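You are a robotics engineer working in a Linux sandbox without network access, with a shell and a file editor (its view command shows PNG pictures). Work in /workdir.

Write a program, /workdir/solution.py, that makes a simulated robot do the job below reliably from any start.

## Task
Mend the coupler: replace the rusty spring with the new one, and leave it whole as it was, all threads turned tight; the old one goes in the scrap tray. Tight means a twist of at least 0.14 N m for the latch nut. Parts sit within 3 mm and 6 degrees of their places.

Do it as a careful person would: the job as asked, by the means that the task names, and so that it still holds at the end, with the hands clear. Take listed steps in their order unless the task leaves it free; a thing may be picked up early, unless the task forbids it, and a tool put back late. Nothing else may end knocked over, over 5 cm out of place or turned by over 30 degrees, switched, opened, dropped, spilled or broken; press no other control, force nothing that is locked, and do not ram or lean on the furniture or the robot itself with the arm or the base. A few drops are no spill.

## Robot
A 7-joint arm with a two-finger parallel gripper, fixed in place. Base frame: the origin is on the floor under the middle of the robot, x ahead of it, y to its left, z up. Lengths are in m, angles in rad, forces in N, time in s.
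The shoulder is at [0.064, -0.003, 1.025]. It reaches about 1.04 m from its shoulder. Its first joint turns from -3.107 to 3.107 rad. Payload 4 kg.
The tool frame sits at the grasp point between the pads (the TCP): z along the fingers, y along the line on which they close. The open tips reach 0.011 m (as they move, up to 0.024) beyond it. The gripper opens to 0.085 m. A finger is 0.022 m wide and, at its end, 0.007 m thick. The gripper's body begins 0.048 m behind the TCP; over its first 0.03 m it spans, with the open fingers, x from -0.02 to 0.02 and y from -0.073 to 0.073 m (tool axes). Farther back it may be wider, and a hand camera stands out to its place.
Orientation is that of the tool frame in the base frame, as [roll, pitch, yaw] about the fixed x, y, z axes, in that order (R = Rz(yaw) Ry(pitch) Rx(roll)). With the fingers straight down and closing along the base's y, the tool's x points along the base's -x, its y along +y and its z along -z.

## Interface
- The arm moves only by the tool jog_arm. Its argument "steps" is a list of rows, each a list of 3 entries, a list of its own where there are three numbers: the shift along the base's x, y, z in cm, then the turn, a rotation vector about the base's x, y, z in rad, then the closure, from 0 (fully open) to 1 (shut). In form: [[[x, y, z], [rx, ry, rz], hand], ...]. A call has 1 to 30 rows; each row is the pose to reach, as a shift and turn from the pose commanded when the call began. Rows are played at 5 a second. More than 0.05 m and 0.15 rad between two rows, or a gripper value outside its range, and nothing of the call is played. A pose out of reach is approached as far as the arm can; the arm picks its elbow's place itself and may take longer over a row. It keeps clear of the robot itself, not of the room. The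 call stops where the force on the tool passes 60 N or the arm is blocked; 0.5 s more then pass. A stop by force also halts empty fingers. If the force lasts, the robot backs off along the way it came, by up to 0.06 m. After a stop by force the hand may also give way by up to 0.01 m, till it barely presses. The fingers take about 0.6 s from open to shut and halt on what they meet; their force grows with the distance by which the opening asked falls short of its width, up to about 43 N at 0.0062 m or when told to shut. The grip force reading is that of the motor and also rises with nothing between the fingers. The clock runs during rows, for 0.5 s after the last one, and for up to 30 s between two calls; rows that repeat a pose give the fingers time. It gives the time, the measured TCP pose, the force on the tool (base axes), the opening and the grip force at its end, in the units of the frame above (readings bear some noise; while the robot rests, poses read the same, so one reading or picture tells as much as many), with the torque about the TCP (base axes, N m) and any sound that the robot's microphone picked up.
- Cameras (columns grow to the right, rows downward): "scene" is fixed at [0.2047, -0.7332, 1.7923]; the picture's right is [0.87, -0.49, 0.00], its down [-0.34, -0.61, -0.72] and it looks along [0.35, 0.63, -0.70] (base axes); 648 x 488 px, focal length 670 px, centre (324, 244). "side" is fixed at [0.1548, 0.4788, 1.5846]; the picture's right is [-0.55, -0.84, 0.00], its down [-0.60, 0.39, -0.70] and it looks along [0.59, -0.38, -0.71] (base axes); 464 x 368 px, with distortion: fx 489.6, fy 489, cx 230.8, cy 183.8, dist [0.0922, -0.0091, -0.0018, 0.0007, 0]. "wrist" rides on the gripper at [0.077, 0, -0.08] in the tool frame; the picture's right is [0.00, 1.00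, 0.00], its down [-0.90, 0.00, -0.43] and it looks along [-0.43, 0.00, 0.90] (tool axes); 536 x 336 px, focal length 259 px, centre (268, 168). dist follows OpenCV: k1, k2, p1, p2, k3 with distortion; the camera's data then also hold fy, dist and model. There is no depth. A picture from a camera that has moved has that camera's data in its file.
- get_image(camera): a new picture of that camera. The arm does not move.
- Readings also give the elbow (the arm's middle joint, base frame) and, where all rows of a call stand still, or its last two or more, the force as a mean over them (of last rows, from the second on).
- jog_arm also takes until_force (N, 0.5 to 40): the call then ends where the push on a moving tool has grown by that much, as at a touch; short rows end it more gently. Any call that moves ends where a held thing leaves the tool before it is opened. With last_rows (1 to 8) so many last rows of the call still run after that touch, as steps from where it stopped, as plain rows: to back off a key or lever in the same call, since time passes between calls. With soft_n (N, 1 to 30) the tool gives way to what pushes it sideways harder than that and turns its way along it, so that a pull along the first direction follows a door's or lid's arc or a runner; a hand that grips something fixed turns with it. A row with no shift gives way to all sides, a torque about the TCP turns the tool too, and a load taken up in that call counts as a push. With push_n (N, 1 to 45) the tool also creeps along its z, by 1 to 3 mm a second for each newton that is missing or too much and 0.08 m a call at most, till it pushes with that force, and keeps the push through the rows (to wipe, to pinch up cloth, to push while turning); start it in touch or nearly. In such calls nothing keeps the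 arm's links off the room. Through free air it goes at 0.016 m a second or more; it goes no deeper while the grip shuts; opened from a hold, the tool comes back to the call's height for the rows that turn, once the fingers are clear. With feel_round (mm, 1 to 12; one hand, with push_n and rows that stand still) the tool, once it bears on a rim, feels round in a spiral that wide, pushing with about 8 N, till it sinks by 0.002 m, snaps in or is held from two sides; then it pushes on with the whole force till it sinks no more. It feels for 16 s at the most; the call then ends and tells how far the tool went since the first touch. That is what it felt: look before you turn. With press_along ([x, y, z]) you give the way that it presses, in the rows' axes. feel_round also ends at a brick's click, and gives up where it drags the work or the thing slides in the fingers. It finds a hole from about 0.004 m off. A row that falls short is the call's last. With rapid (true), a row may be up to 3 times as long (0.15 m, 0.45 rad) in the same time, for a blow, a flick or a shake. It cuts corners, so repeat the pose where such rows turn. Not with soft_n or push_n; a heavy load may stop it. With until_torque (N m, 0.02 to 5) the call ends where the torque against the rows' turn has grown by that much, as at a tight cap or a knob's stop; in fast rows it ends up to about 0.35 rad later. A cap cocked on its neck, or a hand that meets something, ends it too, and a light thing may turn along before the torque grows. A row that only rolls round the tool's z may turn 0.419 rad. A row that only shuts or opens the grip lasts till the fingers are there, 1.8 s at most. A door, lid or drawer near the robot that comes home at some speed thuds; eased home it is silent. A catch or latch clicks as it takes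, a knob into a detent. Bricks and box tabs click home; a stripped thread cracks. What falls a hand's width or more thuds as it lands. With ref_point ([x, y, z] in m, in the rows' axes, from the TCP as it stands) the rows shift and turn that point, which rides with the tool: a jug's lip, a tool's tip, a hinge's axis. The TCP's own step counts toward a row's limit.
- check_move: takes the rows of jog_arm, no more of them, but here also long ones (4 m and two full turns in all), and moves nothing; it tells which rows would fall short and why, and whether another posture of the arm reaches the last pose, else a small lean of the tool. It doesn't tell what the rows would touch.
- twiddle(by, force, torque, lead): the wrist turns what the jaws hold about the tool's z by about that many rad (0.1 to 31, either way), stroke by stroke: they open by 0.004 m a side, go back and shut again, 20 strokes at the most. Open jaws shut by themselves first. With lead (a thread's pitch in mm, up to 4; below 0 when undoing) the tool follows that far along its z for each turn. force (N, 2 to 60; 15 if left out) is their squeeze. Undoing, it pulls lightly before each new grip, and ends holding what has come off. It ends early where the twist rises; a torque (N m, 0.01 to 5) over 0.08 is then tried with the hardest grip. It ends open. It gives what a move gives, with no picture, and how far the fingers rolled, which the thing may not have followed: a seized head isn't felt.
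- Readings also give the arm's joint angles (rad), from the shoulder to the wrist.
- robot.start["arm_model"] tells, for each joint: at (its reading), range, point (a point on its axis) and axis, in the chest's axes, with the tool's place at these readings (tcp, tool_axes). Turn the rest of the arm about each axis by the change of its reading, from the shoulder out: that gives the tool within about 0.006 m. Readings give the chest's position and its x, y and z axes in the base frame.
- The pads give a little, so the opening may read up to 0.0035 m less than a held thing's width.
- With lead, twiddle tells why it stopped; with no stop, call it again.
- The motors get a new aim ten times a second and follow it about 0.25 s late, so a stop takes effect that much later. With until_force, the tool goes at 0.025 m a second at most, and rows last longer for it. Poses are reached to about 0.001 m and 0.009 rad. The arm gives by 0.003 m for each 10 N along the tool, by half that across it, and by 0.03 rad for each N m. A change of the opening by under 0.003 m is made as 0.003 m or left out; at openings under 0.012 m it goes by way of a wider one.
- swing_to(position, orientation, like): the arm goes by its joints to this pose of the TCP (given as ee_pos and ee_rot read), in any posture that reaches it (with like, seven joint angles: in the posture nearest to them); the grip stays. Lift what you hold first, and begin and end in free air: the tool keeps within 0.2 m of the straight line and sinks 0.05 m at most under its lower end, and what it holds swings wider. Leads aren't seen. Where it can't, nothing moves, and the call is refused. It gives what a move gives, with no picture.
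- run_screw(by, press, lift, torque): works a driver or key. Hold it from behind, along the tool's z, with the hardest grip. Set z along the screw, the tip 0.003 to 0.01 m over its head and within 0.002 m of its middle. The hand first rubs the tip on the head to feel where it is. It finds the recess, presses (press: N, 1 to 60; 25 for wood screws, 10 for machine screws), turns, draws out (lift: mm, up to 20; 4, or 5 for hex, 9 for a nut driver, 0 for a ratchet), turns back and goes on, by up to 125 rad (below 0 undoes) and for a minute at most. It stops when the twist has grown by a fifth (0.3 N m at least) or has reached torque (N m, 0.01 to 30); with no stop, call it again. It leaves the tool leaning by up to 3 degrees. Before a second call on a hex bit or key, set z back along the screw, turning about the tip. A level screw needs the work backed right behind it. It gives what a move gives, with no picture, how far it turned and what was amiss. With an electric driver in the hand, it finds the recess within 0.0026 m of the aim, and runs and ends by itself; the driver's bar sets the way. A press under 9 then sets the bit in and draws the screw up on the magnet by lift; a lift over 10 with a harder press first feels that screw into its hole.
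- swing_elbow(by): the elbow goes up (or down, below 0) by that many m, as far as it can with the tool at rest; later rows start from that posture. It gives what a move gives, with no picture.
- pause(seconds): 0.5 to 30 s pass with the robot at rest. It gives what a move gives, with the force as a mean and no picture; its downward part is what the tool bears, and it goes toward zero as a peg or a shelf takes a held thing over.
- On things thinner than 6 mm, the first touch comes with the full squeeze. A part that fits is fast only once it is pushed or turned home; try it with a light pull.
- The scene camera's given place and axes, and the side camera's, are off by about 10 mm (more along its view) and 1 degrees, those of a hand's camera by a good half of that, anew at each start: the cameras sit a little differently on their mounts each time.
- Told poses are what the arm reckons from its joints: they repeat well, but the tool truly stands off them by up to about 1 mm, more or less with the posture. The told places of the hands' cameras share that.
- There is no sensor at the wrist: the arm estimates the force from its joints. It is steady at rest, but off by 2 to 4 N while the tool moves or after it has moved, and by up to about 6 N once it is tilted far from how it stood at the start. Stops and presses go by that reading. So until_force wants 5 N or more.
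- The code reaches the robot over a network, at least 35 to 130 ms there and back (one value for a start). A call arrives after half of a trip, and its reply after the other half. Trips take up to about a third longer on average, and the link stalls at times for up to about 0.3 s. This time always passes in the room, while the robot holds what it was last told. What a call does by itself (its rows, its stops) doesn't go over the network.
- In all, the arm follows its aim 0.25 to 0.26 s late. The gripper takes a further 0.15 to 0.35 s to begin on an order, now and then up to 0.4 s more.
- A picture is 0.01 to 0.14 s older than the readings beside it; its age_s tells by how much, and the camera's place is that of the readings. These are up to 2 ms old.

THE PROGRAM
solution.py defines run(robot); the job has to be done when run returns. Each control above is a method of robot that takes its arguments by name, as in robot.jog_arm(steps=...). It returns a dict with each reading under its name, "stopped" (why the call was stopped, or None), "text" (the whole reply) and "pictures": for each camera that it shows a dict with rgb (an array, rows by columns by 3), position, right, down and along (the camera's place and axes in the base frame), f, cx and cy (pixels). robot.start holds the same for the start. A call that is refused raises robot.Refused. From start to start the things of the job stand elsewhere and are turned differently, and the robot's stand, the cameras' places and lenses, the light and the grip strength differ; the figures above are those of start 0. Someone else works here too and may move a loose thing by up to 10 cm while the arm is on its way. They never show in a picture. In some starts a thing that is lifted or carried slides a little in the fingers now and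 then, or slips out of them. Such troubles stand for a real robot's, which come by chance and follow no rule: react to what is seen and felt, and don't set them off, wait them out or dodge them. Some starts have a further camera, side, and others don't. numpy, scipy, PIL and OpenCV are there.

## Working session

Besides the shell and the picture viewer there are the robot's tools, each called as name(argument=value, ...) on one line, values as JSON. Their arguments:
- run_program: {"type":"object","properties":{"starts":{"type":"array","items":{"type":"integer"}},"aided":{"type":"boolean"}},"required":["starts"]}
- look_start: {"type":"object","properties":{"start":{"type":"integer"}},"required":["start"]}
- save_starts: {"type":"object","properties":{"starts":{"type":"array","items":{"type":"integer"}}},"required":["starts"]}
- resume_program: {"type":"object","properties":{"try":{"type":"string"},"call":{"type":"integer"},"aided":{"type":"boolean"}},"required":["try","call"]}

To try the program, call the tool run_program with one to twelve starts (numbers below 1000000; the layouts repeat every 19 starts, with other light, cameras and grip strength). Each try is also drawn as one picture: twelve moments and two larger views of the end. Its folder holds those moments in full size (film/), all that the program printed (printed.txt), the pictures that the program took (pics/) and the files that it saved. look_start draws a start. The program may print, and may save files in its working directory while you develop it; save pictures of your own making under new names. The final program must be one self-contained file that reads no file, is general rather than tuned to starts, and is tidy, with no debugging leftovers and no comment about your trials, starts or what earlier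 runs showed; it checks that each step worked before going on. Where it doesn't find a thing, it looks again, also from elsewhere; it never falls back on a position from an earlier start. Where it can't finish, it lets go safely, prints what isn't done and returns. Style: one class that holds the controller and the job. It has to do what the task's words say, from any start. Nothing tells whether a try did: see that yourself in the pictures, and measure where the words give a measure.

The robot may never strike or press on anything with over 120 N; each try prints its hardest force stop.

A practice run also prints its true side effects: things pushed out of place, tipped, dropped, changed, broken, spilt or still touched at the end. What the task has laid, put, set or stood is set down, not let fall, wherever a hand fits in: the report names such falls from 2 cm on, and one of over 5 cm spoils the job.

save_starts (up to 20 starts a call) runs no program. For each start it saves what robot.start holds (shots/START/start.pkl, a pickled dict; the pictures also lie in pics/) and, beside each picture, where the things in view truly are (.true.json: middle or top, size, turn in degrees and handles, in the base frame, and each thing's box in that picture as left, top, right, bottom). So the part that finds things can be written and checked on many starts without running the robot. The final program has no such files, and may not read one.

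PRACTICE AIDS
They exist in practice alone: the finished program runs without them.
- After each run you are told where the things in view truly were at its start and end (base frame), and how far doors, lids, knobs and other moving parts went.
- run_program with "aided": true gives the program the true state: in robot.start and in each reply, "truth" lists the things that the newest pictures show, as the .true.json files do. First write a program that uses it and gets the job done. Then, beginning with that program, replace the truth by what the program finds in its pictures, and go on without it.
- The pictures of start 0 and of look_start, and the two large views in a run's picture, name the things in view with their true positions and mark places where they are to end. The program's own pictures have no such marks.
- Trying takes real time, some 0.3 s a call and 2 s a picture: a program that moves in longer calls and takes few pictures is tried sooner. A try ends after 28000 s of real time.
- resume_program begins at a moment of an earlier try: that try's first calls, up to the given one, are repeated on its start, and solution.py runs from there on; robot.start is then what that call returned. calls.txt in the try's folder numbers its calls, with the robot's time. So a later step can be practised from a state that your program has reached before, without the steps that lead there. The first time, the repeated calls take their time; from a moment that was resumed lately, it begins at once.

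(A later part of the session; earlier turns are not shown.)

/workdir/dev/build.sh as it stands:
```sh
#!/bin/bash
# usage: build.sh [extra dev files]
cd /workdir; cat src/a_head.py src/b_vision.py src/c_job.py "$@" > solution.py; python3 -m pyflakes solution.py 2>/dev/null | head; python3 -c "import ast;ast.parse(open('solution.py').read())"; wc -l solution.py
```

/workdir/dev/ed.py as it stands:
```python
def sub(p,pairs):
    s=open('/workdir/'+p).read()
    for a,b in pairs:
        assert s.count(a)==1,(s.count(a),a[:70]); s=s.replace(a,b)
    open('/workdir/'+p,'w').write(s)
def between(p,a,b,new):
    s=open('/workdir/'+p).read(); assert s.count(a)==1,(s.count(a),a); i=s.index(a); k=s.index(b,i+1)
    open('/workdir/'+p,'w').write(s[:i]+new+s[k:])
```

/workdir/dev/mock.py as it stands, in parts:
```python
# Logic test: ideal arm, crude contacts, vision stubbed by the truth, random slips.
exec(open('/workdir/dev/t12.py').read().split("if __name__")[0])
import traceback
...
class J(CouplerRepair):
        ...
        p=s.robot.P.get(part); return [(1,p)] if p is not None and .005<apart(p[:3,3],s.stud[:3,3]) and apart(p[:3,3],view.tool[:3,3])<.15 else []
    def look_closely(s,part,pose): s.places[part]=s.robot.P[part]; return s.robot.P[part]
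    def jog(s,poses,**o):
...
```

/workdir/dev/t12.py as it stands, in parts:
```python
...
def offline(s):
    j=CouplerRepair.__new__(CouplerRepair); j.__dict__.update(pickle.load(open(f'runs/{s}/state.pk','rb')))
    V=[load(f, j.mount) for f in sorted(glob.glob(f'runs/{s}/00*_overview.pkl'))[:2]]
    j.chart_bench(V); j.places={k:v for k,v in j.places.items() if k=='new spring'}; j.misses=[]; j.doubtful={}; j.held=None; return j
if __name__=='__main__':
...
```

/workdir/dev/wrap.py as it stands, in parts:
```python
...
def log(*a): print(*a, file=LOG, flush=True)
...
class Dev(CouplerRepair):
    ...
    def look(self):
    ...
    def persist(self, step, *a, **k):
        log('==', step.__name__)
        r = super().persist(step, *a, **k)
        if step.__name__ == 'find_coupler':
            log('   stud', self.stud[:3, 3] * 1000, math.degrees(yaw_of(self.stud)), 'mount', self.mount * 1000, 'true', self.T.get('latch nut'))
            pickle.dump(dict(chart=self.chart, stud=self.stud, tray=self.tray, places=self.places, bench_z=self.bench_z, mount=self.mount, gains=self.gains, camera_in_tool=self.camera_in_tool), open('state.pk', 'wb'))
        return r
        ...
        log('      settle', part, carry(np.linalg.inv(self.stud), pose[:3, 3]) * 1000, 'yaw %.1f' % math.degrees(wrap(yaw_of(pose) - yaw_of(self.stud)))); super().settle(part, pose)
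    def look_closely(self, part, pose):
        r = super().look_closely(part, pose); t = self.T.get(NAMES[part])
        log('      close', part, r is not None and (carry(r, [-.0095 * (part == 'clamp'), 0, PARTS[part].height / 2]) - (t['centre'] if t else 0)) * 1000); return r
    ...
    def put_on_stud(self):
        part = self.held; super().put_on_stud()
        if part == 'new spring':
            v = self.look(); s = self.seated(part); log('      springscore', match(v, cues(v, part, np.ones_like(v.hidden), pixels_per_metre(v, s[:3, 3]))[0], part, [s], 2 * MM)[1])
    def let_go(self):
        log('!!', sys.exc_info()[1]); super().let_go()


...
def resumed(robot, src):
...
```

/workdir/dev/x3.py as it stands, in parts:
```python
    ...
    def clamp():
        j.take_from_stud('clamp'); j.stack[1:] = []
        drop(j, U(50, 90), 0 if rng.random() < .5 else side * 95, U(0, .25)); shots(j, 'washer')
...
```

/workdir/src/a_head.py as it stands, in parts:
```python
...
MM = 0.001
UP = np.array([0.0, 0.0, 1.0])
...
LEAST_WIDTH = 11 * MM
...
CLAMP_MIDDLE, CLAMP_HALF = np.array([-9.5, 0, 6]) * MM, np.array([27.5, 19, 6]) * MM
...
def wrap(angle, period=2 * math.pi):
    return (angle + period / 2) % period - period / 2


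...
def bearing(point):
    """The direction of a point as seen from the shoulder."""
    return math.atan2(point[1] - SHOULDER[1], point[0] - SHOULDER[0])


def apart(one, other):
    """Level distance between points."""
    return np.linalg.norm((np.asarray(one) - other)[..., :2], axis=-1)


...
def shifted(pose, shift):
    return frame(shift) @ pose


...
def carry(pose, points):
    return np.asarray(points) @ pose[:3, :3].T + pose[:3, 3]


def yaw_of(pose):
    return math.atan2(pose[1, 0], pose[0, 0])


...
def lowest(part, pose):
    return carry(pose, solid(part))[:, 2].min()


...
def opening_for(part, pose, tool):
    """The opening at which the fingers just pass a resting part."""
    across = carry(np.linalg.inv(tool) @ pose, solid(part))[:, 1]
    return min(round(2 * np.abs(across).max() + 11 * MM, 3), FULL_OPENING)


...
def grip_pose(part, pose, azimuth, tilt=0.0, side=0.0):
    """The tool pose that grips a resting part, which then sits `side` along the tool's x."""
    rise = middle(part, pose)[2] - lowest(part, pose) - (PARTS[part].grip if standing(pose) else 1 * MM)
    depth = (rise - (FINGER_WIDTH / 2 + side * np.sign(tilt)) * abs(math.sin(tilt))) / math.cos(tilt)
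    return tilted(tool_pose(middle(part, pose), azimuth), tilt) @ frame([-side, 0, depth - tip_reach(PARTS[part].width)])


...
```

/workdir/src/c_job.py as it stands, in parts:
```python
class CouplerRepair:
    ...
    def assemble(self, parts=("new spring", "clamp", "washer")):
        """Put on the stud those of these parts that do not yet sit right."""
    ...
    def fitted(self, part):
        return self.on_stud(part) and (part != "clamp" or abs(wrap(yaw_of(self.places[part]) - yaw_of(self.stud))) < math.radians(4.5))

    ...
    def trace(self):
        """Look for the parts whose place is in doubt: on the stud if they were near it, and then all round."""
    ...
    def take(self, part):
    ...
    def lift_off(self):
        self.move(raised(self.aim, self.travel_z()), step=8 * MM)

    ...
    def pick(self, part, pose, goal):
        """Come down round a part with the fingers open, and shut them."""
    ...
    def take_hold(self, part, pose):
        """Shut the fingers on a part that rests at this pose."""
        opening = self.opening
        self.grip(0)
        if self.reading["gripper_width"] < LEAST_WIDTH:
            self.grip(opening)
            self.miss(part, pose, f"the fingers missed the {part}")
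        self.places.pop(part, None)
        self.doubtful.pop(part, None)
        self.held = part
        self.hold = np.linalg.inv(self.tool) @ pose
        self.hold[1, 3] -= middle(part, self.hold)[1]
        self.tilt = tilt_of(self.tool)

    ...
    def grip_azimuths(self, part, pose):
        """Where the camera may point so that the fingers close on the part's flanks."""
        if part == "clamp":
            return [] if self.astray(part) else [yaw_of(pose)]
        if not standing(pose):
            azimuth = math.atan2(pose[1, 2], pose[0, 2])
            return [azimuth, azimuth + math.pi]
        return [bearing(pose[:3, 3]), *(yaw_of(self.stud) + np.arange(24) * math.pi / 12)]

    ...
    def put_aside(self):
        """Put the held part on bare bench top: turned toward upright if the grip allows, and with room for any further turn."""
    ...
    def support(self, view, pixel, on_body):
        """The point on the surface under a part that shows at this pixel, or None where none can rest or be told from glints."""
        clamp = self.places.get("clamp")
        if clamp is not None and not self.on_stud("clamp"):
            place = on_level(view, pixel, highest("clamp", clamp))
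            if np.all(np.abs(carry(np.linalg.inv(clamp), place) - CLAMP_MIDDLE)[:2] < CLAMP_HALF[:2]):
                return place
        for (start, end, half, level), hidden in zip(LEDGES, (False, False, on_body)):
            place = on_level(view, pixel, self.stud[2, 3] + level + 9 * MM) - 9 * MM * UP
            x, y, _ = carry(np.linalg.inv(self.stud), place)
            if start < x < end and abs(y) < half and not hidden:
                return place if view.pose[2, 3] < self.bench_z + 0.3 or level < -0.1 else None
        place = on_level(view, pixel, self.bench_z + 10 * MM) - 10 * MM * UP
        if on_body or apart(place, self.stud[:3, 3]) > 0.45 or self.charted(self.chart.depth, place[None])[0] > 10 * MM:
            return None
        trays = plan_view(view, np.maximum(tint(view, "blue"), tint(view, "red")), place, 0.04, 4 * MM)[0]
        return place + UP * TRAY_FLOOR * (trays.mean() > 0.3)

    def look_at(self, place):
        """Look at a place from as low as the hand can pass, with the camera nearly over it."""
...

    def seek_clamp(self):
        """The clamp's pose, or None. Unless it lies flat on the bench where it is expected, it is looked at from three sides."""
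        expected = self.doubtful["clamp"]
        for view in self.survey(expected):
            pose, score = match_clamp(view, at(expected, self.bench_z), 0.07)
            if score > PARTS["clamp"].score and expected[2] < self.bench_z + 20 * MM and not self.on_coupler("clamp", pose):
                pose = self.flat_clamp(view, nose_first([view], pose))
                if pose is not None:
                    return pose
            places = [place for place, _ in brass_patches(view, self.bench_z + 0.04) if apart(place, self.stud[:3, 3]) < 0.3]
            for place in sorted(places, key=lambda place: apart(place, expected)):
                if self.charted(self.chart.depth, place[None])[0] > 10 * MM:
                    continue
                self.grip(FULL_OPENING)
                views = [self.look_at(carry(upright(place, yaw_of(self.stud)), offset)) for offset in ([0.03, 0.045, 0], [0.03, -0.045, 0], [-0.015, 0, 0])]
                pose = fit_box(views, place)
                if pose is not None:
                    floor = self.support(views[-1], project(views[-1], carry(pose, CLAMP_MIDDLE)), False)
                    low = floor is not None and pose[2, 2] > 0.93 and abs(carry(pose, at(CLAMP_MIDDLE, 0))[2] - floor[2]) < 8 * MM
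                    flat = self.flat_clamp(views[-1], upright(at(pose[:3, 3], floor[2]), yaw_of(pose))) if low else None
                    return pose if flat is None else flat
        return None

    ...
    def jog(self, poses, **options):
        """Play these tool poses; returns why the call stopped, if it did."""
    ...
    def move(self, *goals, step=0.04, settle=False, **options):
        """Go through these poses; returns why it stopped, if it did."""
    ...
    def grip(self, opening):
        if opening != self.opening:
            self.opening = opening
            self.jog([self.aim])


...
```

```bash
cd /workdir && python3 - <<'E'
exec(open('/workdir/dev/ed.py').read())
sub('dev/mock.py',[("    def look_closely(s,part,pose)","    def seek_clamp(s):\n        s.look_at(s.doubtful['clamp']); return s.robot.P['clamp']\n    def look_closely(s,part,pose)")])
sub('dev/t12.py',[("j.misses=[];","j.misses=[]; j.sought_under_clamp=set();")])
sub('dev/wrap.py',[("    def look_closely(self","""    def seek_clamp(self):
        r = super().seek_clamp(); t = self.T.get('ball clamp')
        if r is not None and t: log('      clamp err', (carry(r, CLAMP_MIDDLE) - t['centre']) * 1000, 'tilt %.0f/%d yaw %.0f/%.0f' % (math.degrees(math.acos(min(r[2, 2], 1))), t['tilt'], math.degrees(yaw_of(r)), t['yaw']))
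        return r
    def look_closely(self""")])
E
timeout 500 python3 dev/mock.py 0 10 0.012 | cut -c1-330; grep -n "" runs/013_start38/calls.txt | sed -n 25,45p | cut -c1-150; grep -n "== remove_clamp" -B4 runs/013_start38/log.txt | cut -c1-150
```

```text
0 start38 t517 SLIP clamp [-0.  0.] up1 [] OK
1 start39 t565 SLIP new spring [ 85. -90.] up0 SLIP new spring [ 46. -90.] up1 [] OK
2 start42 t510 [] OK
3 start44 t547 SLIP clamp [117.  -8.] up1 [] OK
4 start38 t509 [] OK
5 start44 t518 SLIP old spring [0. 0.] up1 [] OK
6 start58 t540 SLIP clamp [-0.  0.] up1 SLIP old spring [89. 90.] up0 [] OK
7 start59 t323 SLIP nut [102.  12.] up0 SLIP nut [39. 90.] up-1 SLIP old spring [-0. -0.] up1 [] Stopped because there is no room to put the nut down. Not done: fit and tighten 
8 start60 t520 [] OK
9 start62 t566 SLIP clamp [ 0. -0.] up1 SLIP new spring [38. 11.] up1 [] OK
25:25 231.4 s jog_arm
26:26 232.8 s jog_arm
27:27 238.1 s jog_arm
28:28 242.5 s jog_arm
29:29 244.3 s jog_arm
30:30 246.3 s jog_arm
31:31 247.5 s jog_arm
32:32 249.0 s jog_arm
33:33 250.3 s jog_arm
34:34 252.1 s jog_arm
35:35 253.9 s jog_arm
36:36 255.3 s jog_arm
37:37 257.3 s jog_arm
38:38 260.3 s jog_arm
39:39 262.1 s jog_arm
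40:40 264.2 s jog_arm
41:41 265.4 s jog_arm
42:42 266.9 s jog_arm
43:43 268.1 s jog_arm
44:44 270.3 s jog_arm
45:45 272.1 s jog_arm
38- 246.3 feel_down<set_down [563.8 166.5 763.9] az -104 lean 1 F [-0.1, -0.6, 2.0] w 18.8 q 0.4 -0.5 0.8 -1.7  stopped in row 7: the force on the too
39-      moved latch nut [0.564, 0.167, 0.755] -> [0.564, 0.167, 0.747] 46.0 0
40- 247.5 grip<release [563.7 166.5 763.8] az -104 lean 1 F [-0.4, -0.9, 1.5] w 30.7 q 0.4 -0.5 0.8 -1.7  
41- 249.0 rise<release [564.  165.3 896. ] az -104 lean 1 F [-0.8, -1.4, -0.1] w 30.7 q 0.5 -0.4 1.1 -1.8  
42:== remove_clamp
```

```bash
cd /workdir && grep -n "== remove_clamp" -B2 runs/013_start3/log.txt | cut -c1-150; sed -n 28,34p runs/013_start3/calls.txt; cat > dev/x4.py <<'E'
def after_nut(robot, src):
    j = resumed(robot, src); j.places.pop('nut'); j.doubtful['nut'] = j.tool[:3, 3]; j.trace(); return j
@guarded
def run(robot):
    j = after_nut(robot, '013_start3'); W = 'washer'
    for mode in ('plain', 'deep', 'push15', 'push30'):
        log('=====', mode)
        th = j.take_hold
        def take_hold(part, pose):
            if mode == 'deep': j.move(shifted(j.aim, -UP * 4 * MM), until_force=30)
            if mode.startswith('push'):
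                j.jog([j.aim] * 3, push_n=int(mode[4:])); j.opening = 26 * MM; j.jog([j.aim] * 6, push_n=int(mode[4:]))
            th(part, pose)
        j.take_hold = take_hold
        try:
            j.take(W); j.look(); del j.take_hold
        except InterruptedError as e:
            del j.take_hold; j.let_go(); j.trace(); continue
        j.put_on_stud(); j.trace(); print(mode, 'ok', j.fitted(W))
        j.take_hold = take_hold
        j.persist(lambda: (j.take(W), j.put_aside()), 1); j.persist(lambda: j.assemble((W,)), 1); print('bench ok')
        break
E
dev/build.sh dev/wrap.py dev/x4.py
```

```text
37- 248.6 grip<release [502.1 362.3 764.5] az 118 lean 0 F [-0.4, -0.8, 1.8] w 30.7 q -0.3 0.3 0.9 1.2  
38- 250.7 rise<release [502.3 362.  896.7] az 118 lean 0 F [-0.4, -1.4, 1.3] w 30.7 q -0.3 0.2 1.2 1.2  
39:== remove_clamp
28 247.3 s jog_arm
29 248.6 s jog_arm
30 250.7 s jog_arm
31 251.9 s jog_arm
32 253.7 s jog_arm
33 256.2 s jog_arm
34 257.4 s jog_arm
1723 solution.py
```

resume_program(try="013_start3", call=30, aided=true)

```text
start 3: the program ran to its end; ended at 319 s after 50 calls; force stops 0; side effects: none; picture: runs/015_start3/film.png
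truly, at the start (base frame, m): ball coupler middle [0.451, 0.527, 0.798], turned 140.0 degrees; new spring middle [0.598, 0.324, 0.761], turned 140.0 degrees; ball clamp middle [0.474, 0.508, 0.83], turned 140.0 degrees; latch washer middle [0.466, 0.514, 0.837], turned 140.0 degrees; latch nut middle [0.466, 0.514, 0.846], turned 140.0 degrees; rusty spring middle [0.466, 0.514, 0.807], turned 140.0 degrees; scrap top [0.258, 0.724, 0.744], turned 134.0 degrees; coupler leaflet middle [0.306, 0.353, 0.873], turned 134.0 degrees
truly, at the end (base frame, m): ball coupler middle [0.451, 0.527, 0.798], turned 140.0 degrees; new spring middle [0.598, 0.324, 0.761], turned 140.0 degrees; ball clamp middle [0.172, 0.609, 0.746], turned 73.0 degrees; latch washer middle [0.174, 0.618, 0.753], turned 73.0 degrees; latch nut middle [0.503, 0.362, 0.747], turned 88.0 degrees; rusty spring middle [0.466, 0.514, 0.807], turned 140.0 degrees; scrap top [0.258, 0.724, 0.744], turned 134.0 degrees; scrap tray middle [0.258, 0.724, 0.754], turned 134.0 degrees; brown test lead middle [0.057, 0.715, 0.742]; brown bullet plug middle [0.158, 0.793, 0.746], turned -45.0 degrees; brown bullet plug middle [0.136, 0.816, 0.746], turned -45.0 degrees; green test lead middle [0.019, 0.754, 0.742]; green bullet plug middle [0.12, 0.832, 0.746], turned -45.0 degrees; green bullet plug middle [0.097, 0.855, 0.746], turned -45.0 degrees; coupler leaflet middle [0.306, 0.353, 0.873], turned 134.0 degrees; leg eye middle [0.566, 0.821, 0.752], turned 130.0 degrees
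plain ok True
Trying again, since the fingers met something on the way to the washer.
f.miss(part, pose, f"the fingers met something on the way to the {part}")
    ~~~~~~~~~^^^^^^^^^^^^^^^^^^^^^^^^^^^^^^^^^^^^^^^^^^^^^^^^^^^^^^^^^^^^^^^^^^^
  File "solution.py", line 1125, in miss
    raise InterruptedError(reason)
InterruptedError: the fingers met something on the way to the washer
```

```bash
cd /workdir && cut -c1-200 runs/015_start3/log.txt | grep -v "^  \(File\|  \)  *[a-z~^]" | head -120
```

```text
 250.7 __init__<resumed [502.2 362.  896.5] az 118 lean 0 F [-0.4, -1.4, 1.3] w 30.7 q -0.3 0.2 1.2 1.2  
 252.9 seek<locate [517.7 349.8 898. ] az 140 lean 0 F [-0.3, -0.6, 0.4] w 30.7 q -0.4 0.3 1.2 1.6  
===== plain
 255.7 grip<take_from_stud [517.8 349.8 897.9] az 140 lean 0 F [-0.2, -0.6, 0.4] w 42.1 q -0.4 0.3 1.2 1.6  
 257.2 pick<take_from_stud [466.5 514.7 894.5] az 140 lean 0 F [0.4, -1.2, 2.0] w 42.1 q -0.4 0.3 1.4 1.4  
 259.2 pick<take_from_stud [466.1 514.6 860.3] az 140 lean 0 F [0.2, -1.0, 1.2] w 42.1 q -0.4 0.3 1.3 1.4  
 260.6 feel_down<pick [466.6 514.9 854.5] az 140 lean 0 F [0.6, -1.8, 1.8] w 42.1 q -0.4 0.3 1.3 1.4  
 261.8 grip<take_hold [466.5 514.9 854.4] az 140 lean 0 F [0.6, -1.9, 1.9] w 38.0 q -0.4 0.3 1.3 1.4  
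 263.5 lift_off<take_from_stud [466.1 514.2 897.4] az 141 lean 0 F [-0.4, -1.1, -1.0] w 38.0 q -0.4 0.3 1.4 1.4   IN [-0.8  0.4 16.4] 0
 264.6 put_on_stud<put_on_stud [466.3 514.4 896.7] az 140 lean 0 F [-0.4, -1.1, -1.1] w 38.0 q -0.4 0.3 1.4 1.4   IN [-0.8  0.2 16.7] 0
 265.4 put_on_stud<put_on_stud [466.3 514.6 888.3] az 140 lean 0 F [0.2, -1.2, -0.9] w 38.0 q -0.4 0.3 1.4 1.4   IN [-0.9  0.  16.3] 0
 268.9 feel_down<put_on_stud [466.4 514.9 858.9] az 140 lean 0 F [0.2, -1.7, -0.4] w 38.0 q -0.4 0.3 1.3 1.4   IN [-1.  -0.3 16.9] 0
 270.3 feel_down<put_on_stud [466.4 514.8 854.1] az 140 lean 0 F [-0.2, -1.2, 1.1] w 38.0 q -0.4 0.3 1.3 1.4  stopped in row 4: the force on the tool changed by IN [-0.9 -0.2 16.1] 0
 271.5 grip<release [466.4 514.8 854.1] az 140 lean 0 F [0.0, -0.8, 0.9] w 49.7 q -0.4 0.3 1.3 1.4  
 272.6 rise<release [465.6 514.  896.9] az 140 lean 0 F [-0.3, -0.6, 0.2] w 49.7 q -0.4 0.3 1.4 1.4  
 273.6 trace [465.8 513.9 896.8] az 141 lean 0 F [-0.7, -0.6, -0.6] w 49.7 q -0.4 0.3 1.4 1.4  
 274.8 grip<trace [465.8 513.9 896.7] az 141 lean 0 F [-0.7, -0.6, -0.6] w 60.8 q -0.4 0.3 1.4 1.4  
== <lambda>
 276.0 grip<take_from_stud [465.8 513.9 896.7] az 141 lean 0 F [-0.7, -0.6, -0.5] w 41.6 q -0.4 0.3 1.4 1.4  
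 276.8 pick<take_from_stud [466.  514.8 894.7] az 140 lean 0 F [0.6, -0.8, 0.9] w 41.6 q -0.4 0.3 1.4 1.4  
 278.8 pick<take_from_stud [466.7 514.3 859.9] az 140 lean 0 F [-0.1, -1.5, 0.5] w 41.6 q -0.4 0.3 1.3 1.4  
 280.2 feel_down<pick [466.6 514.8 854.3] az 140 lean 0 F [-0.2, -1.1, 1.3] w 41.6 q -0.4 0.3 1.3 1.4  
 281.8 grip<take_hold [466.6 514.7 854.3] az 140 lean 0 F [-0.2, -1.1, 1.4] w 38.0 q -0.4 0.3 1.3 1.4  
 283.8 lift_off<take_from_stud [466.7 514.4 897.5] az 140 lean 0 F [-0.4, -1.4, -0.8] w 38.0 q -0.4 0.3 1.4 1.4   IN [-0.5 -0.1 16.5] 1
 290.3 set_down<put_aside [174.7 619.1 804.3] az 73 lean 0 F [0.6, -1.1, 0.1] w 38.0 q -0.1 0.1 1.1 -0.2   IN [-0.   0.3 16.3] 1
 292.2 set_down<put_aside [174.5 618.4 777.5] az 73 lean 0 F [-0.5, -2.2, -0.7] w 38.0 q -0.1 0.1 1.0 -0.2   IN [-0.2  0.6 16.5] 0
 293.9 feel_down<set_down [174.7 618.5 770.2] az 73 lean 0 F [-0.4, -1.0, 1.0] w 38.0 q -0.1 0.1 1.0 -0.2  stopped in row 6: the force on the tool changed by IN [-0.3  0.5 16.2] 0
 295.1 grip<release [174.6 618.5 770.1] az 73 lean 0 F [-0.2, -0.9, 0.5] w 49.7 q -0.1 0.1 1.0 -0.2  
 296.5 rise<release [174.2 617.5 896.8] az 73 lean 0 F [0.7, -1.3, 0.6] w 49.7 q -0.1 0.1 1.3 -0.2  
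== <lambda>
 299.1 seek<locate [189.6 605.9 896.8] az 140 lean 0 F [0.3, -1.5, 0.5] w 49.7 q -0.4 0.3 1.3 0.9  
 300.4 grip<take [189.7 605.8 896.7] az 140 lean 0 F [0.6, -1.5, 0.7] w 49.7 q -0.4 0.3 1.3 0.9  
 301.7 take<gather [175.4 617.6 780.9] az 141 lean 0 F [-0.1, -1.0, 0.8] w 49.7 q -0.4 0.4 1.1 0.9  
 303.1 pick<take [180.9 613.4 781.2] az 141 lean 0 F [-0.2, -1.1, 0.8] w 40.8 q -0.4 0.4 1.1 0.9  
 304.5 pick<take [181.  614.4 775. ] az 141 lean 0 F [0.9, -1.9, 1.8] w 40.8 q -0.4 0.4 1.1 0.9  stopped in row 4: the force on the tool changed by
 305.8 pick<take [181.2 614.3 775. ] az 141 lean 0 F [0.1, -1.3, 1.8] w 40.8 q -0.4 0.4 1.1 0.9  stopped in row 4: the force on the tool changed by
!! the fingers met something on the way to the washer
 307.0 grip<let_go [181.  614.3 774.9] az 141 lean 0 F [0.1, -1.1, 1.0] w 52.8 q -0.4 0.4 1.1 0.9  
 309.1 rise<let_go [181.1 613.3 895.3] az 141 lean 0 F [0.1, -0.9, 1.0] w 52.8 q -0.4 0.3 1.3 0.9  
 310.1 seek<locate [196.4 600.7 895.9] az 141 lean 0 F [-0.2, -1.4, -0.2] w 52.8 q -0.4 0.3 1.3 0.9  
 311.4 seek<locate [191.7 604.8 896.2] az 140 lean 0 F [0.4, -1.8, 0.2] w 52.8 q -0.4 0.3 1.3 0.9  
 312.7 grip<take [191.8 604.8 896.3] az 140 lean 0 F [0.4, -1.8, 0.1] w 52.8 q -0.4 0.3 1.3 0.9  
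 314.8 take<fetch [175.9 617.7 781.5] az 141 lean 0 F [-0.3, -1.5, 0.3] w 52.8 q -0.4 0.4 1.1 0.9  
 316.3 pick<take [180.9 613.4 781.7] az 141 lean 0 F [0.5, -1.9, -0.3] w 40.8 q -0.4 0.4 1.1 0.9  
 317.7 pick<take [181.1 614.9 774.8] az 141 lean 0 F [-0.8, -1.7, 0.9] w 40.8 q -0.4 0.4 1.1 0.9  stopped in row 4: the force on the tool changed by
 319.1 pick<take [180.7 614.3 775. ] az 141 lean 0 F [-0.8, -0.6, 1.7] w 40.8 q -0.4 0.4 1.1 0.9  stopped in row 4: the force on the tool changed by
Traceback (most recent call last):
  File "solution.py", line 1692, in run
    try: f(robot)
  File "solution.py", line 1722, in run
    j.persist(lambda: (j.take(W), j.put_aside()), 1); j.persist(lambda: j.assemble((W,)), 1); print('bench ok')
  File "solution.py", line 1646, in persist
    r = super().persist(step, *a, **k)
  File "solution.py", line 845, in persist
    return step()
  File "solution.py", line 1722, in <lambda>
    j.persist(lambda: (j.take(W), j.put_aside()), 1); j.persist(lambda: j.assemble((W,)), 1); print('bench ok')
  File "solution.py", line 945, in assemble
    self.fetch(part)
    ~~~~~~~~~~^^^^^^
  File "solution.py", line 1071, in fetch
    self.take(part)
    ~~~~~~~~~^^^^^^
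  File "solution.py", line 1064, in take
    return self.pick(part, pose, goal)
  File "solution.py", line 1101, in pick
    self.miss(part, pose, f"the fingers met something on the way to the {part}")
    ~~~~~~~~~^^^^^^^^^^^^^^^^^^^^^^^^^^^^^^^^^^^^^^^^^^^^^^^^^^^^^^^^^^^^^^^^^^^
  File "solution.py", line 1125, in miss
    raise InterruptedError(reason)
InterruptedError: the fingers met something on the way to the washer
```

```bash
cd /workdir && python3 - <<'E'
exec(open('/workdir/dev/ed.py').read())
J='src/c_job.py'
sub(J,[
('''        if self.reading["gripper_width"] < LEAST_WIDTH:
            self.grip(opening)
''','''        if not LEAST_WIDTH < self.reading["gripper_width"] < opening_for(part, pose, self.tool) - 6 * MM:
            self.grip(opening)
'''),
('''        return [bearing(pose[:3, 3]), *''','''        clamp = self.places.get("clamp")
        if clamp is not None and lowest(part, pose) > clamp[2, 3] + 10 * MM and apart(pose[:3, 3], clamp[:3, 3]) < 45 * MM:
            return [yaw_of(clamp) + math.pi / 2, yaw_of(clamp) - math.pi / 2]
        return [bearing(pose[:3, 3]), *'''),
])
E
cat > dev/x4.py <<'E'
def after_nut(robot, src):
    j = resumed(robot, src); j.places.pop('nut'); j.doubtful['nut'] = j.tool[:3, 3]; j.trace(); return j
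@guarded
def run(robot):
    j = after_nut(robot, '013_start3'); W = 'washer'
    for mode in ('plain', 'deep', 'push15', 'push30'):
        log('=====', mode)
        th = j.take_hold
        def take_hold(part, pose):
            if mode == 'deep': j.move(shifted(j.aim, -UP * 4 * MM), until_force=30)
            if mode.startswith('push'):
                j.jog([j.aim] * 3, push_n=int(mode[4:])); j.opening = 26 * MM; j.jog([j.aim] * 6, push_n=int(mode[4:]))
            th(part, pose)
        j.take_hold = take_hold
        try:
            pose = j.places[W]; j.pick(W, pose, grip_pose(W, pose, yaw_of(j.stud) - math.pi / 2)); j.lift_off(); j.look(); del j.take_hold
        except InterruptedError as e:
            del j.take_hold; j.let_go(); j.trace(); continue
        print(mode, 'held'); j.put_aside()
        j.take_hold = take_hold
        j.persist(lambda: j.assemble((W,)), 1); print('bench ok')
        break
E
dev/build.sh dev/wrap.py dev/x4.py
```

```text
1726 solution.py
```

resume_program(try="013_start3", call=30, aided=true)

```text
start 3: the program ran to its end; ended at 303 s after 41 calls; force stops 0; side effects: none; picture: runs/016_start3/film.png
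truly, at the start (base frame, m): ball coupler middle [0.451, 0.527, 0.798], turned 140.0 degrees; new spring middle [0.598, 0.324, 0.761], turned 140.0 degrees; ball clamp middle [0.474, 0.508, 0.83], turned 140.0 degrees; latch washer middle [0.466, 0.514, 0.837], turned 140.0 degrees; latch nut middle [0.466, 0.514, 0.846], turned 140.0 degrees; rusty spring middle [0.466, 0.514, 0.807], turned 140.0 degrees; scrap top [0.258, 0.724, 0.744], turned 134.0 degrees; coupler leaflet middle [0.306, 0.353, 0.873], turned 134.0 degrees
truly, at the end (base frame, m): ball coupler middle [0.451, 0.526, 0.798], turned 140.0 degrees; new spring middle [0.598, 0.324, 0.761], turned 140.0 degrees; ball clamp middle [0.474, 0.507, 0.83], turned 140.0 degrees; latch washer middle [0.483, 0.502, 0.837], turned 156.0 degrees; latch nut middle [0.503, 0.362, 0.747], turned 88.0 degrees; rusty spring middle [0.466, 0.514, 0.807], turned 140.0 degrees; scrap top [0.258, 0.724, 0.744], turned 134.0 degrees; latch parts tray middle [0.642, 0.345, 0.746], turned 140.0 degrees; coupler leaflet middle [0.306, 0.353, 0.873], turned 134.0 degrees; blue bullet plug middle [0.712, 0.24, 0.746], turned -45.0 degrees; blue bullet plug middle [0.735, 0.217, 0.746], turned -45.0 degrees; yellow bullet plug middle [0.751, 0.201, 0.746], turned -45.0 degrees; blue test lead middle [0.633, 0.139, 0.742]; leg eye middle [0.566, 0.821, 0.752], turned 130.0 degrees; yellow bullet plug middle [0.774, 0.178, 0.746], turned -45.0 degrees; scrap tray middle [0.258, 0.724, 0.754], turned 134.0 degrees
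all last):
  File "solution.py", line 1695, in run
    try: f(robot)
         ~^^^^^^^
  File "solution.py", line 1720, in run
    pose = j.places[W]; j.pick(W, pose, grip_pose(W, pose, yaw_of(j.stud) - math.pi / 2)); j.lift_off(); j.look(); del j.take_hold
           ~~~~~~~~^^^
KeyError: 'washer'
```

```bash
cd /workdir; d=$(ls -d runs/* | tail -1); echo $d; cut -c1-175 $d/log.txt | grep -v "pic " | head -90
```

```text
runs/016_start3
 250.7 __init__<resumed [502.2 362.  896.5] az 118 lean 0 F [-0.4, -1.4, 1.3] w 30.7 q -0.3 0.2 1.2 1.2  
 252.9 seek<locate [517.7 349.8 898. ] az 140 lean 0 F [-0.3, -0.6, 0.4] w 30.7 q -0.4 0.3 1.2 1.6  
      sight nut 0.83 [-123.1   93.5 -110. ] up1 0.47 [-59.5   3.  -48.5] up0 0.46 [-57.9  12.5 -51. ] up-1 true (array([-125. ,   94.5, -109.9]), 0)
      settle nut [-123.1   93.5 -117. ] yaw -20.6
===== plain
 257.5 pick [465.7 514.6 894.9] az 50 lean 0 F [0.9, -0.7, 1.9] w 40.8 q -0.0 0.0 1.4 -0.0  
 260.2 pick [466.3 514.5 859.4] az 51 lean 0 F [-0.2, -2.2, 2.8] w 40.8 q -0.0 0.0 1.3 -0.0  
 261.6 feel_down<pick [466.8 515.2 857.6] az 50 lean 0 F [-1.3, -3.2, 7.7] w 41.1 q -0.0 0.0 1.3 -0.0  
 262.7 grip<take_hold [465.7 516.2 859.2] az 51 lean 0 F [-1.7, -1.0, 8.7] w 31.2 q -0.0 0.0 1.3 -0.0  
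 264.3 lift_off [466.5 514.2 890.8] az 51 lean 0 F [-1.2, -1.1, 1.7] w 0.0 q -0.0 0.0 1.4 -0.0  stopped in row 5: the held thing left the tool; th IN [ 1.2 20.4 53.8] 3
!! the washer slipped out of the fingers
 265.5 grip<let_go [466.4 514.2 890.8] az 51 lean 0 F [-1.4, -1.3, 1.8] w 12.0 q -0.0 0.0 1.4 -0.0  
 266.3 rise<let_go [466.  513.8 897.3] az 51 lean 0 F [-0.4, -1.3, 0.6] w 12.0 q -0.0 0.0 1.4 -0.0  
 269.4 trace [466.5 514.  897. ] az 141 lean 0 F [-0.5, -1.2, 0.5] w 12.0 q -0.3 0.3 1.4 1.4  
 270.8 grip<trace [466.4 514.1 897.1] az 141 lean 0 F [-0.4, -1.2, 0.4] w 60.3 q -0.3 0.3 1.4 1.4  
 271.9 seek<locate [481.9 501.1 896.8] az 141 lean 0 F [0.2, -0.8, 0.4] w 60.3 q -0.3 0.3 1.4 1.5  
      sight washer 0.40 [-41.1  -5.1 -56.5] up1 0.34 [-62.4   4.6 -56.5] up1 0.33 [-61.8   6.6 -56.5] up1 true (array([-20.8,  -1. , -19.9]), 3)
 273.3 grip<seek [481.7 501.3 896.7] az 141 lean 0 F [0.3, -0.8, 0.4] w 85.3 q -0.3 0.3 1.4 1.5  
 274.5 seek<locate [434.7 539.6 896. ] az 141 lean 0 F [-0.6, -1.9, 1.1] w 85.3 q -0.3 0.3 1.4 1.4  
      sight washer 0.33 [-53.7  -1.3 -56.5] up1 0.26 [  2.  -22.3 -65.5] up1 0.22 [-51.2   8.2 -56.5] up1 true (array([-20.8,  -1. , -19.9]), 3)
 276.2 seek<locate [520.6 470.1 897.4] az 141 lean 0 F [-0.7, -0.7, 0.4] w 85.3 q -0.3 0.3 1.4 1.5  
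      sight washer 0.53 [-61.2  -4.2 -56.5] up1 0.38 [-57.9  12.1 -56.5] up1 0.33 [-28.8  -5.1 -56.5] up1 true (array([-20.8,  -1. , -19.9]), 3)
 278.5 seek<locate [605.3 400.9 898.7] az 141 lean 0 F [-0.9, -1.1, 0.3] w 85.3 q -0.3 0.3 1.5 1.7  
      sight washer 0.31 [ -96.5  -39.3 -104.5] up1 0.23 [ -97.4   40.4 -104.5] up1 0.16 [-69.5   1.1 -56.5] up1 true (array([-20.8,  -1. , -19.9]), 3)
 281.0 seek<locate [447.8 413.4 897.1] az 141 lean 0 F [0.1, -1.3, 1.1] w 85.3 q -0.4 0.3 1.2 1.4  
      sight washer 0.34 [  6.3  10.6 -65.5] up1 0.32 [  5.9  12.3 -65.5] up1 0.31 [-43.9  14.3 -56.5] up1 true (array([-20.8,  -1. , -19.9]), 3)
 283.0 seek<locate [324.1 514.3 896.9] az 141 lean 0 F [-0.3, -2.3, 0.2] w 85.3 q -0.4 0.3 1.2 1.2  
      sight washer 0.38 [-75.8 -25.7 -56.5] up1 0.33 [ -91.    42.3 -104.5] up1 0.29 [-38.9  13.5 -56.5] up1 true (array([-20.8,  -1. , -19.9]), 3)
 284.6 seek<locate [335.  622.2 897.2] az 141 lean 0 F [0.7, -1.8, 0.4] w 85.3 q -0.3 0.3 1.5 1.2  
      sight washer 0.39 [137.4 -16.2 -65.5] up1 0.30 [ 252.6   43.4 -111.5] up1 0.27 [-15.4  -1.5 -65.5] up1 true (array([-20.8,  -1. , -19.9]), 3)
 286.1 seek<locate [438.9 653.5 897.2] az 141 lean 11 F [0.1, -0.9, 0.8] w 85.3 q -0.3 0.3 1.4 1.3  
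      sight washer 0.34 [ 130.8  -41.3 -104.5] up1 0.32 [ -90.6  -39.7 -104.5] up1 0.29 [ 133.   -41.4 -104.5] up1 true (array([-20.8,  -1. , -19.9]), 3)
 288.6 seek<locate [561.3 552.4 897. ] az 140 lean 9 F [0.3, -1.3, 0.6] w 85.3 q -0.3 0.3 1.4 1.5  
      sight washer 0.49 [-64.    5.7 -56.5] up1 0.28 [ -93.4  -40.8 -104.5] up1 0.25 [-26.1  15.3 -65.5] up1 true (array([-20.8,  -1. , -19.9]), 3)
 290.3 rise<overview [ 561.5  552.4 1089.9] az 141 lean 22 F [0.6, -1.1, 0.5] w 85.3 q -0.4 0.3 1.5 1.6  
 293.6 overview<seek [ 403.6  436.2 1090.3] az 51 lean 25 F [0.5, -0.2, 0.7] w 85.3 q -0.1 0.1 0.9 -0.0  
      sight washer 0.40 [ 132.5   49.8 -104.5] up1 0.32 [ 366.4   28.5 -111.5] up1 0.32 [ 366.5   28.5 -111.5] up1 true (array([-20.8,  -1. , -19.9]), 3)
 295.5 overview<seek [ 538.5  330.6 1089.5] az 35 lean 25 F [-0.9, -1.0, 1.8] w 85.3 q -0.0 0.0 1.0 -0.0  
      sight washer 0.37 [ 239.7   48.  -111.5] up1 0.32 [ -97.   -38.7 -104.5] up1 0.31 [ 231.3   43.5 -115.5] up1 true (array([-20.8,  -1. , -19.9]), 3)
 299.0 overview<seek [ 275.4  547.6 1090.2] az 69 lean 25 F [1.1, -1.0, 1.2] w 85.3 q -0.3 0.1 1.0 -0.1  
      sight washer 0.32 [ 339.8 -107.1 -111.5] up1 0.31 [ 355.8   27.3 -111.5] up1 0.27 [ 254.    39.4 -111.5] up1 true (array([-20.8,  -1. , -19.9]), 3)
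 302.5 seek<locate [532.5 465.8 896.8] az 141 lean 0 F [-0.3, -1.3, 0.8] w 85.3 q -0.4 0.3 1.4 1.5  
      sight washer 0.53 [-61.9  -5.  -56.5] up1 0.51 [-59.6  -5.  -56.5] up1 0.24 [ -6.  -17.9 -65.5] up1 true (array([-20.8,  -1. , -19.9]), 3)
===== deep
Traceback (most recent call last):
  File "solution.py", line 1695, in run
    try: f(robot)
         ~^^^^^^^
  File "solution.py", line 1720, in run
    pose = j.places[W]; j.pick(W, pose, grip_pose(W, pose, yaw_of(j.stud) - math.pi / 2)); j.lift_off(); j.look(); del j.take_hold
           ~~~~~~~~^^^
KeyError: 'washer'
```

```bash
cd /workdir; ls; ls runs dev src; wc -l src/*.py; cat dev/build.sh
```

```text
dev
pics
runs
shots
solution.py
src
src0
src1
src2
src3
start0
v
dev:
base.py
build.sh
cases.pkl
cs.py
drops.pk
drops.py
e1.py
e2.py
e3.py
e4.py
e5.py
e6.py
ed.py
ev.py
lib.py
mock.py
mont.py
mounts.pkl
t1.py
t10.py
t11.py
t12.py
t13.py
t14.py
t15.py
t16.py
t17.py
t18.py
t19.py
t2.py
t20.py
t21.py
t22.py
t23.py
t24.py
t25.py
t26.py
t27.py
t28.py
t3.py
t4.py
t5.py
t6.py
t7.py
t8.py
t9.py
wrap.py
x1.py
x2.py
x3.py
x4.py

runs:
002_start11
003_start11
004_start11
005_start11
006_start0
006_start1
006_start14
006_start4
006_start5
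006_start7
007_start11
009_start38
009_start39
009_start42
009_start44
010_start38
011_start38
011_start44
011_start58
011_start59
011_start60
011_start62
011_start65
011_start68
012_start0
012_start59
012_start60
012_start65
013_start2
013_start3
013_start38
013_start44
015_start3
016_start3

src:
a_head.py
b_vision.py
c_job.py
  324 src/a_head.py
  463 src/b_vision.py
  819 src/c_job.py
 1606 total
#!/bin/bash
# usage: build.sh [extra dev files]
cd /workdir; cat src/a_head.py src/b_vision.py src/c_job.py "$@" > solution.py; python3 -m pyflakes solution.py 2>/dev/null | head; python3 -c "import ast;ast.parse(open('solution.py').read())"; wc -l solution.py
```

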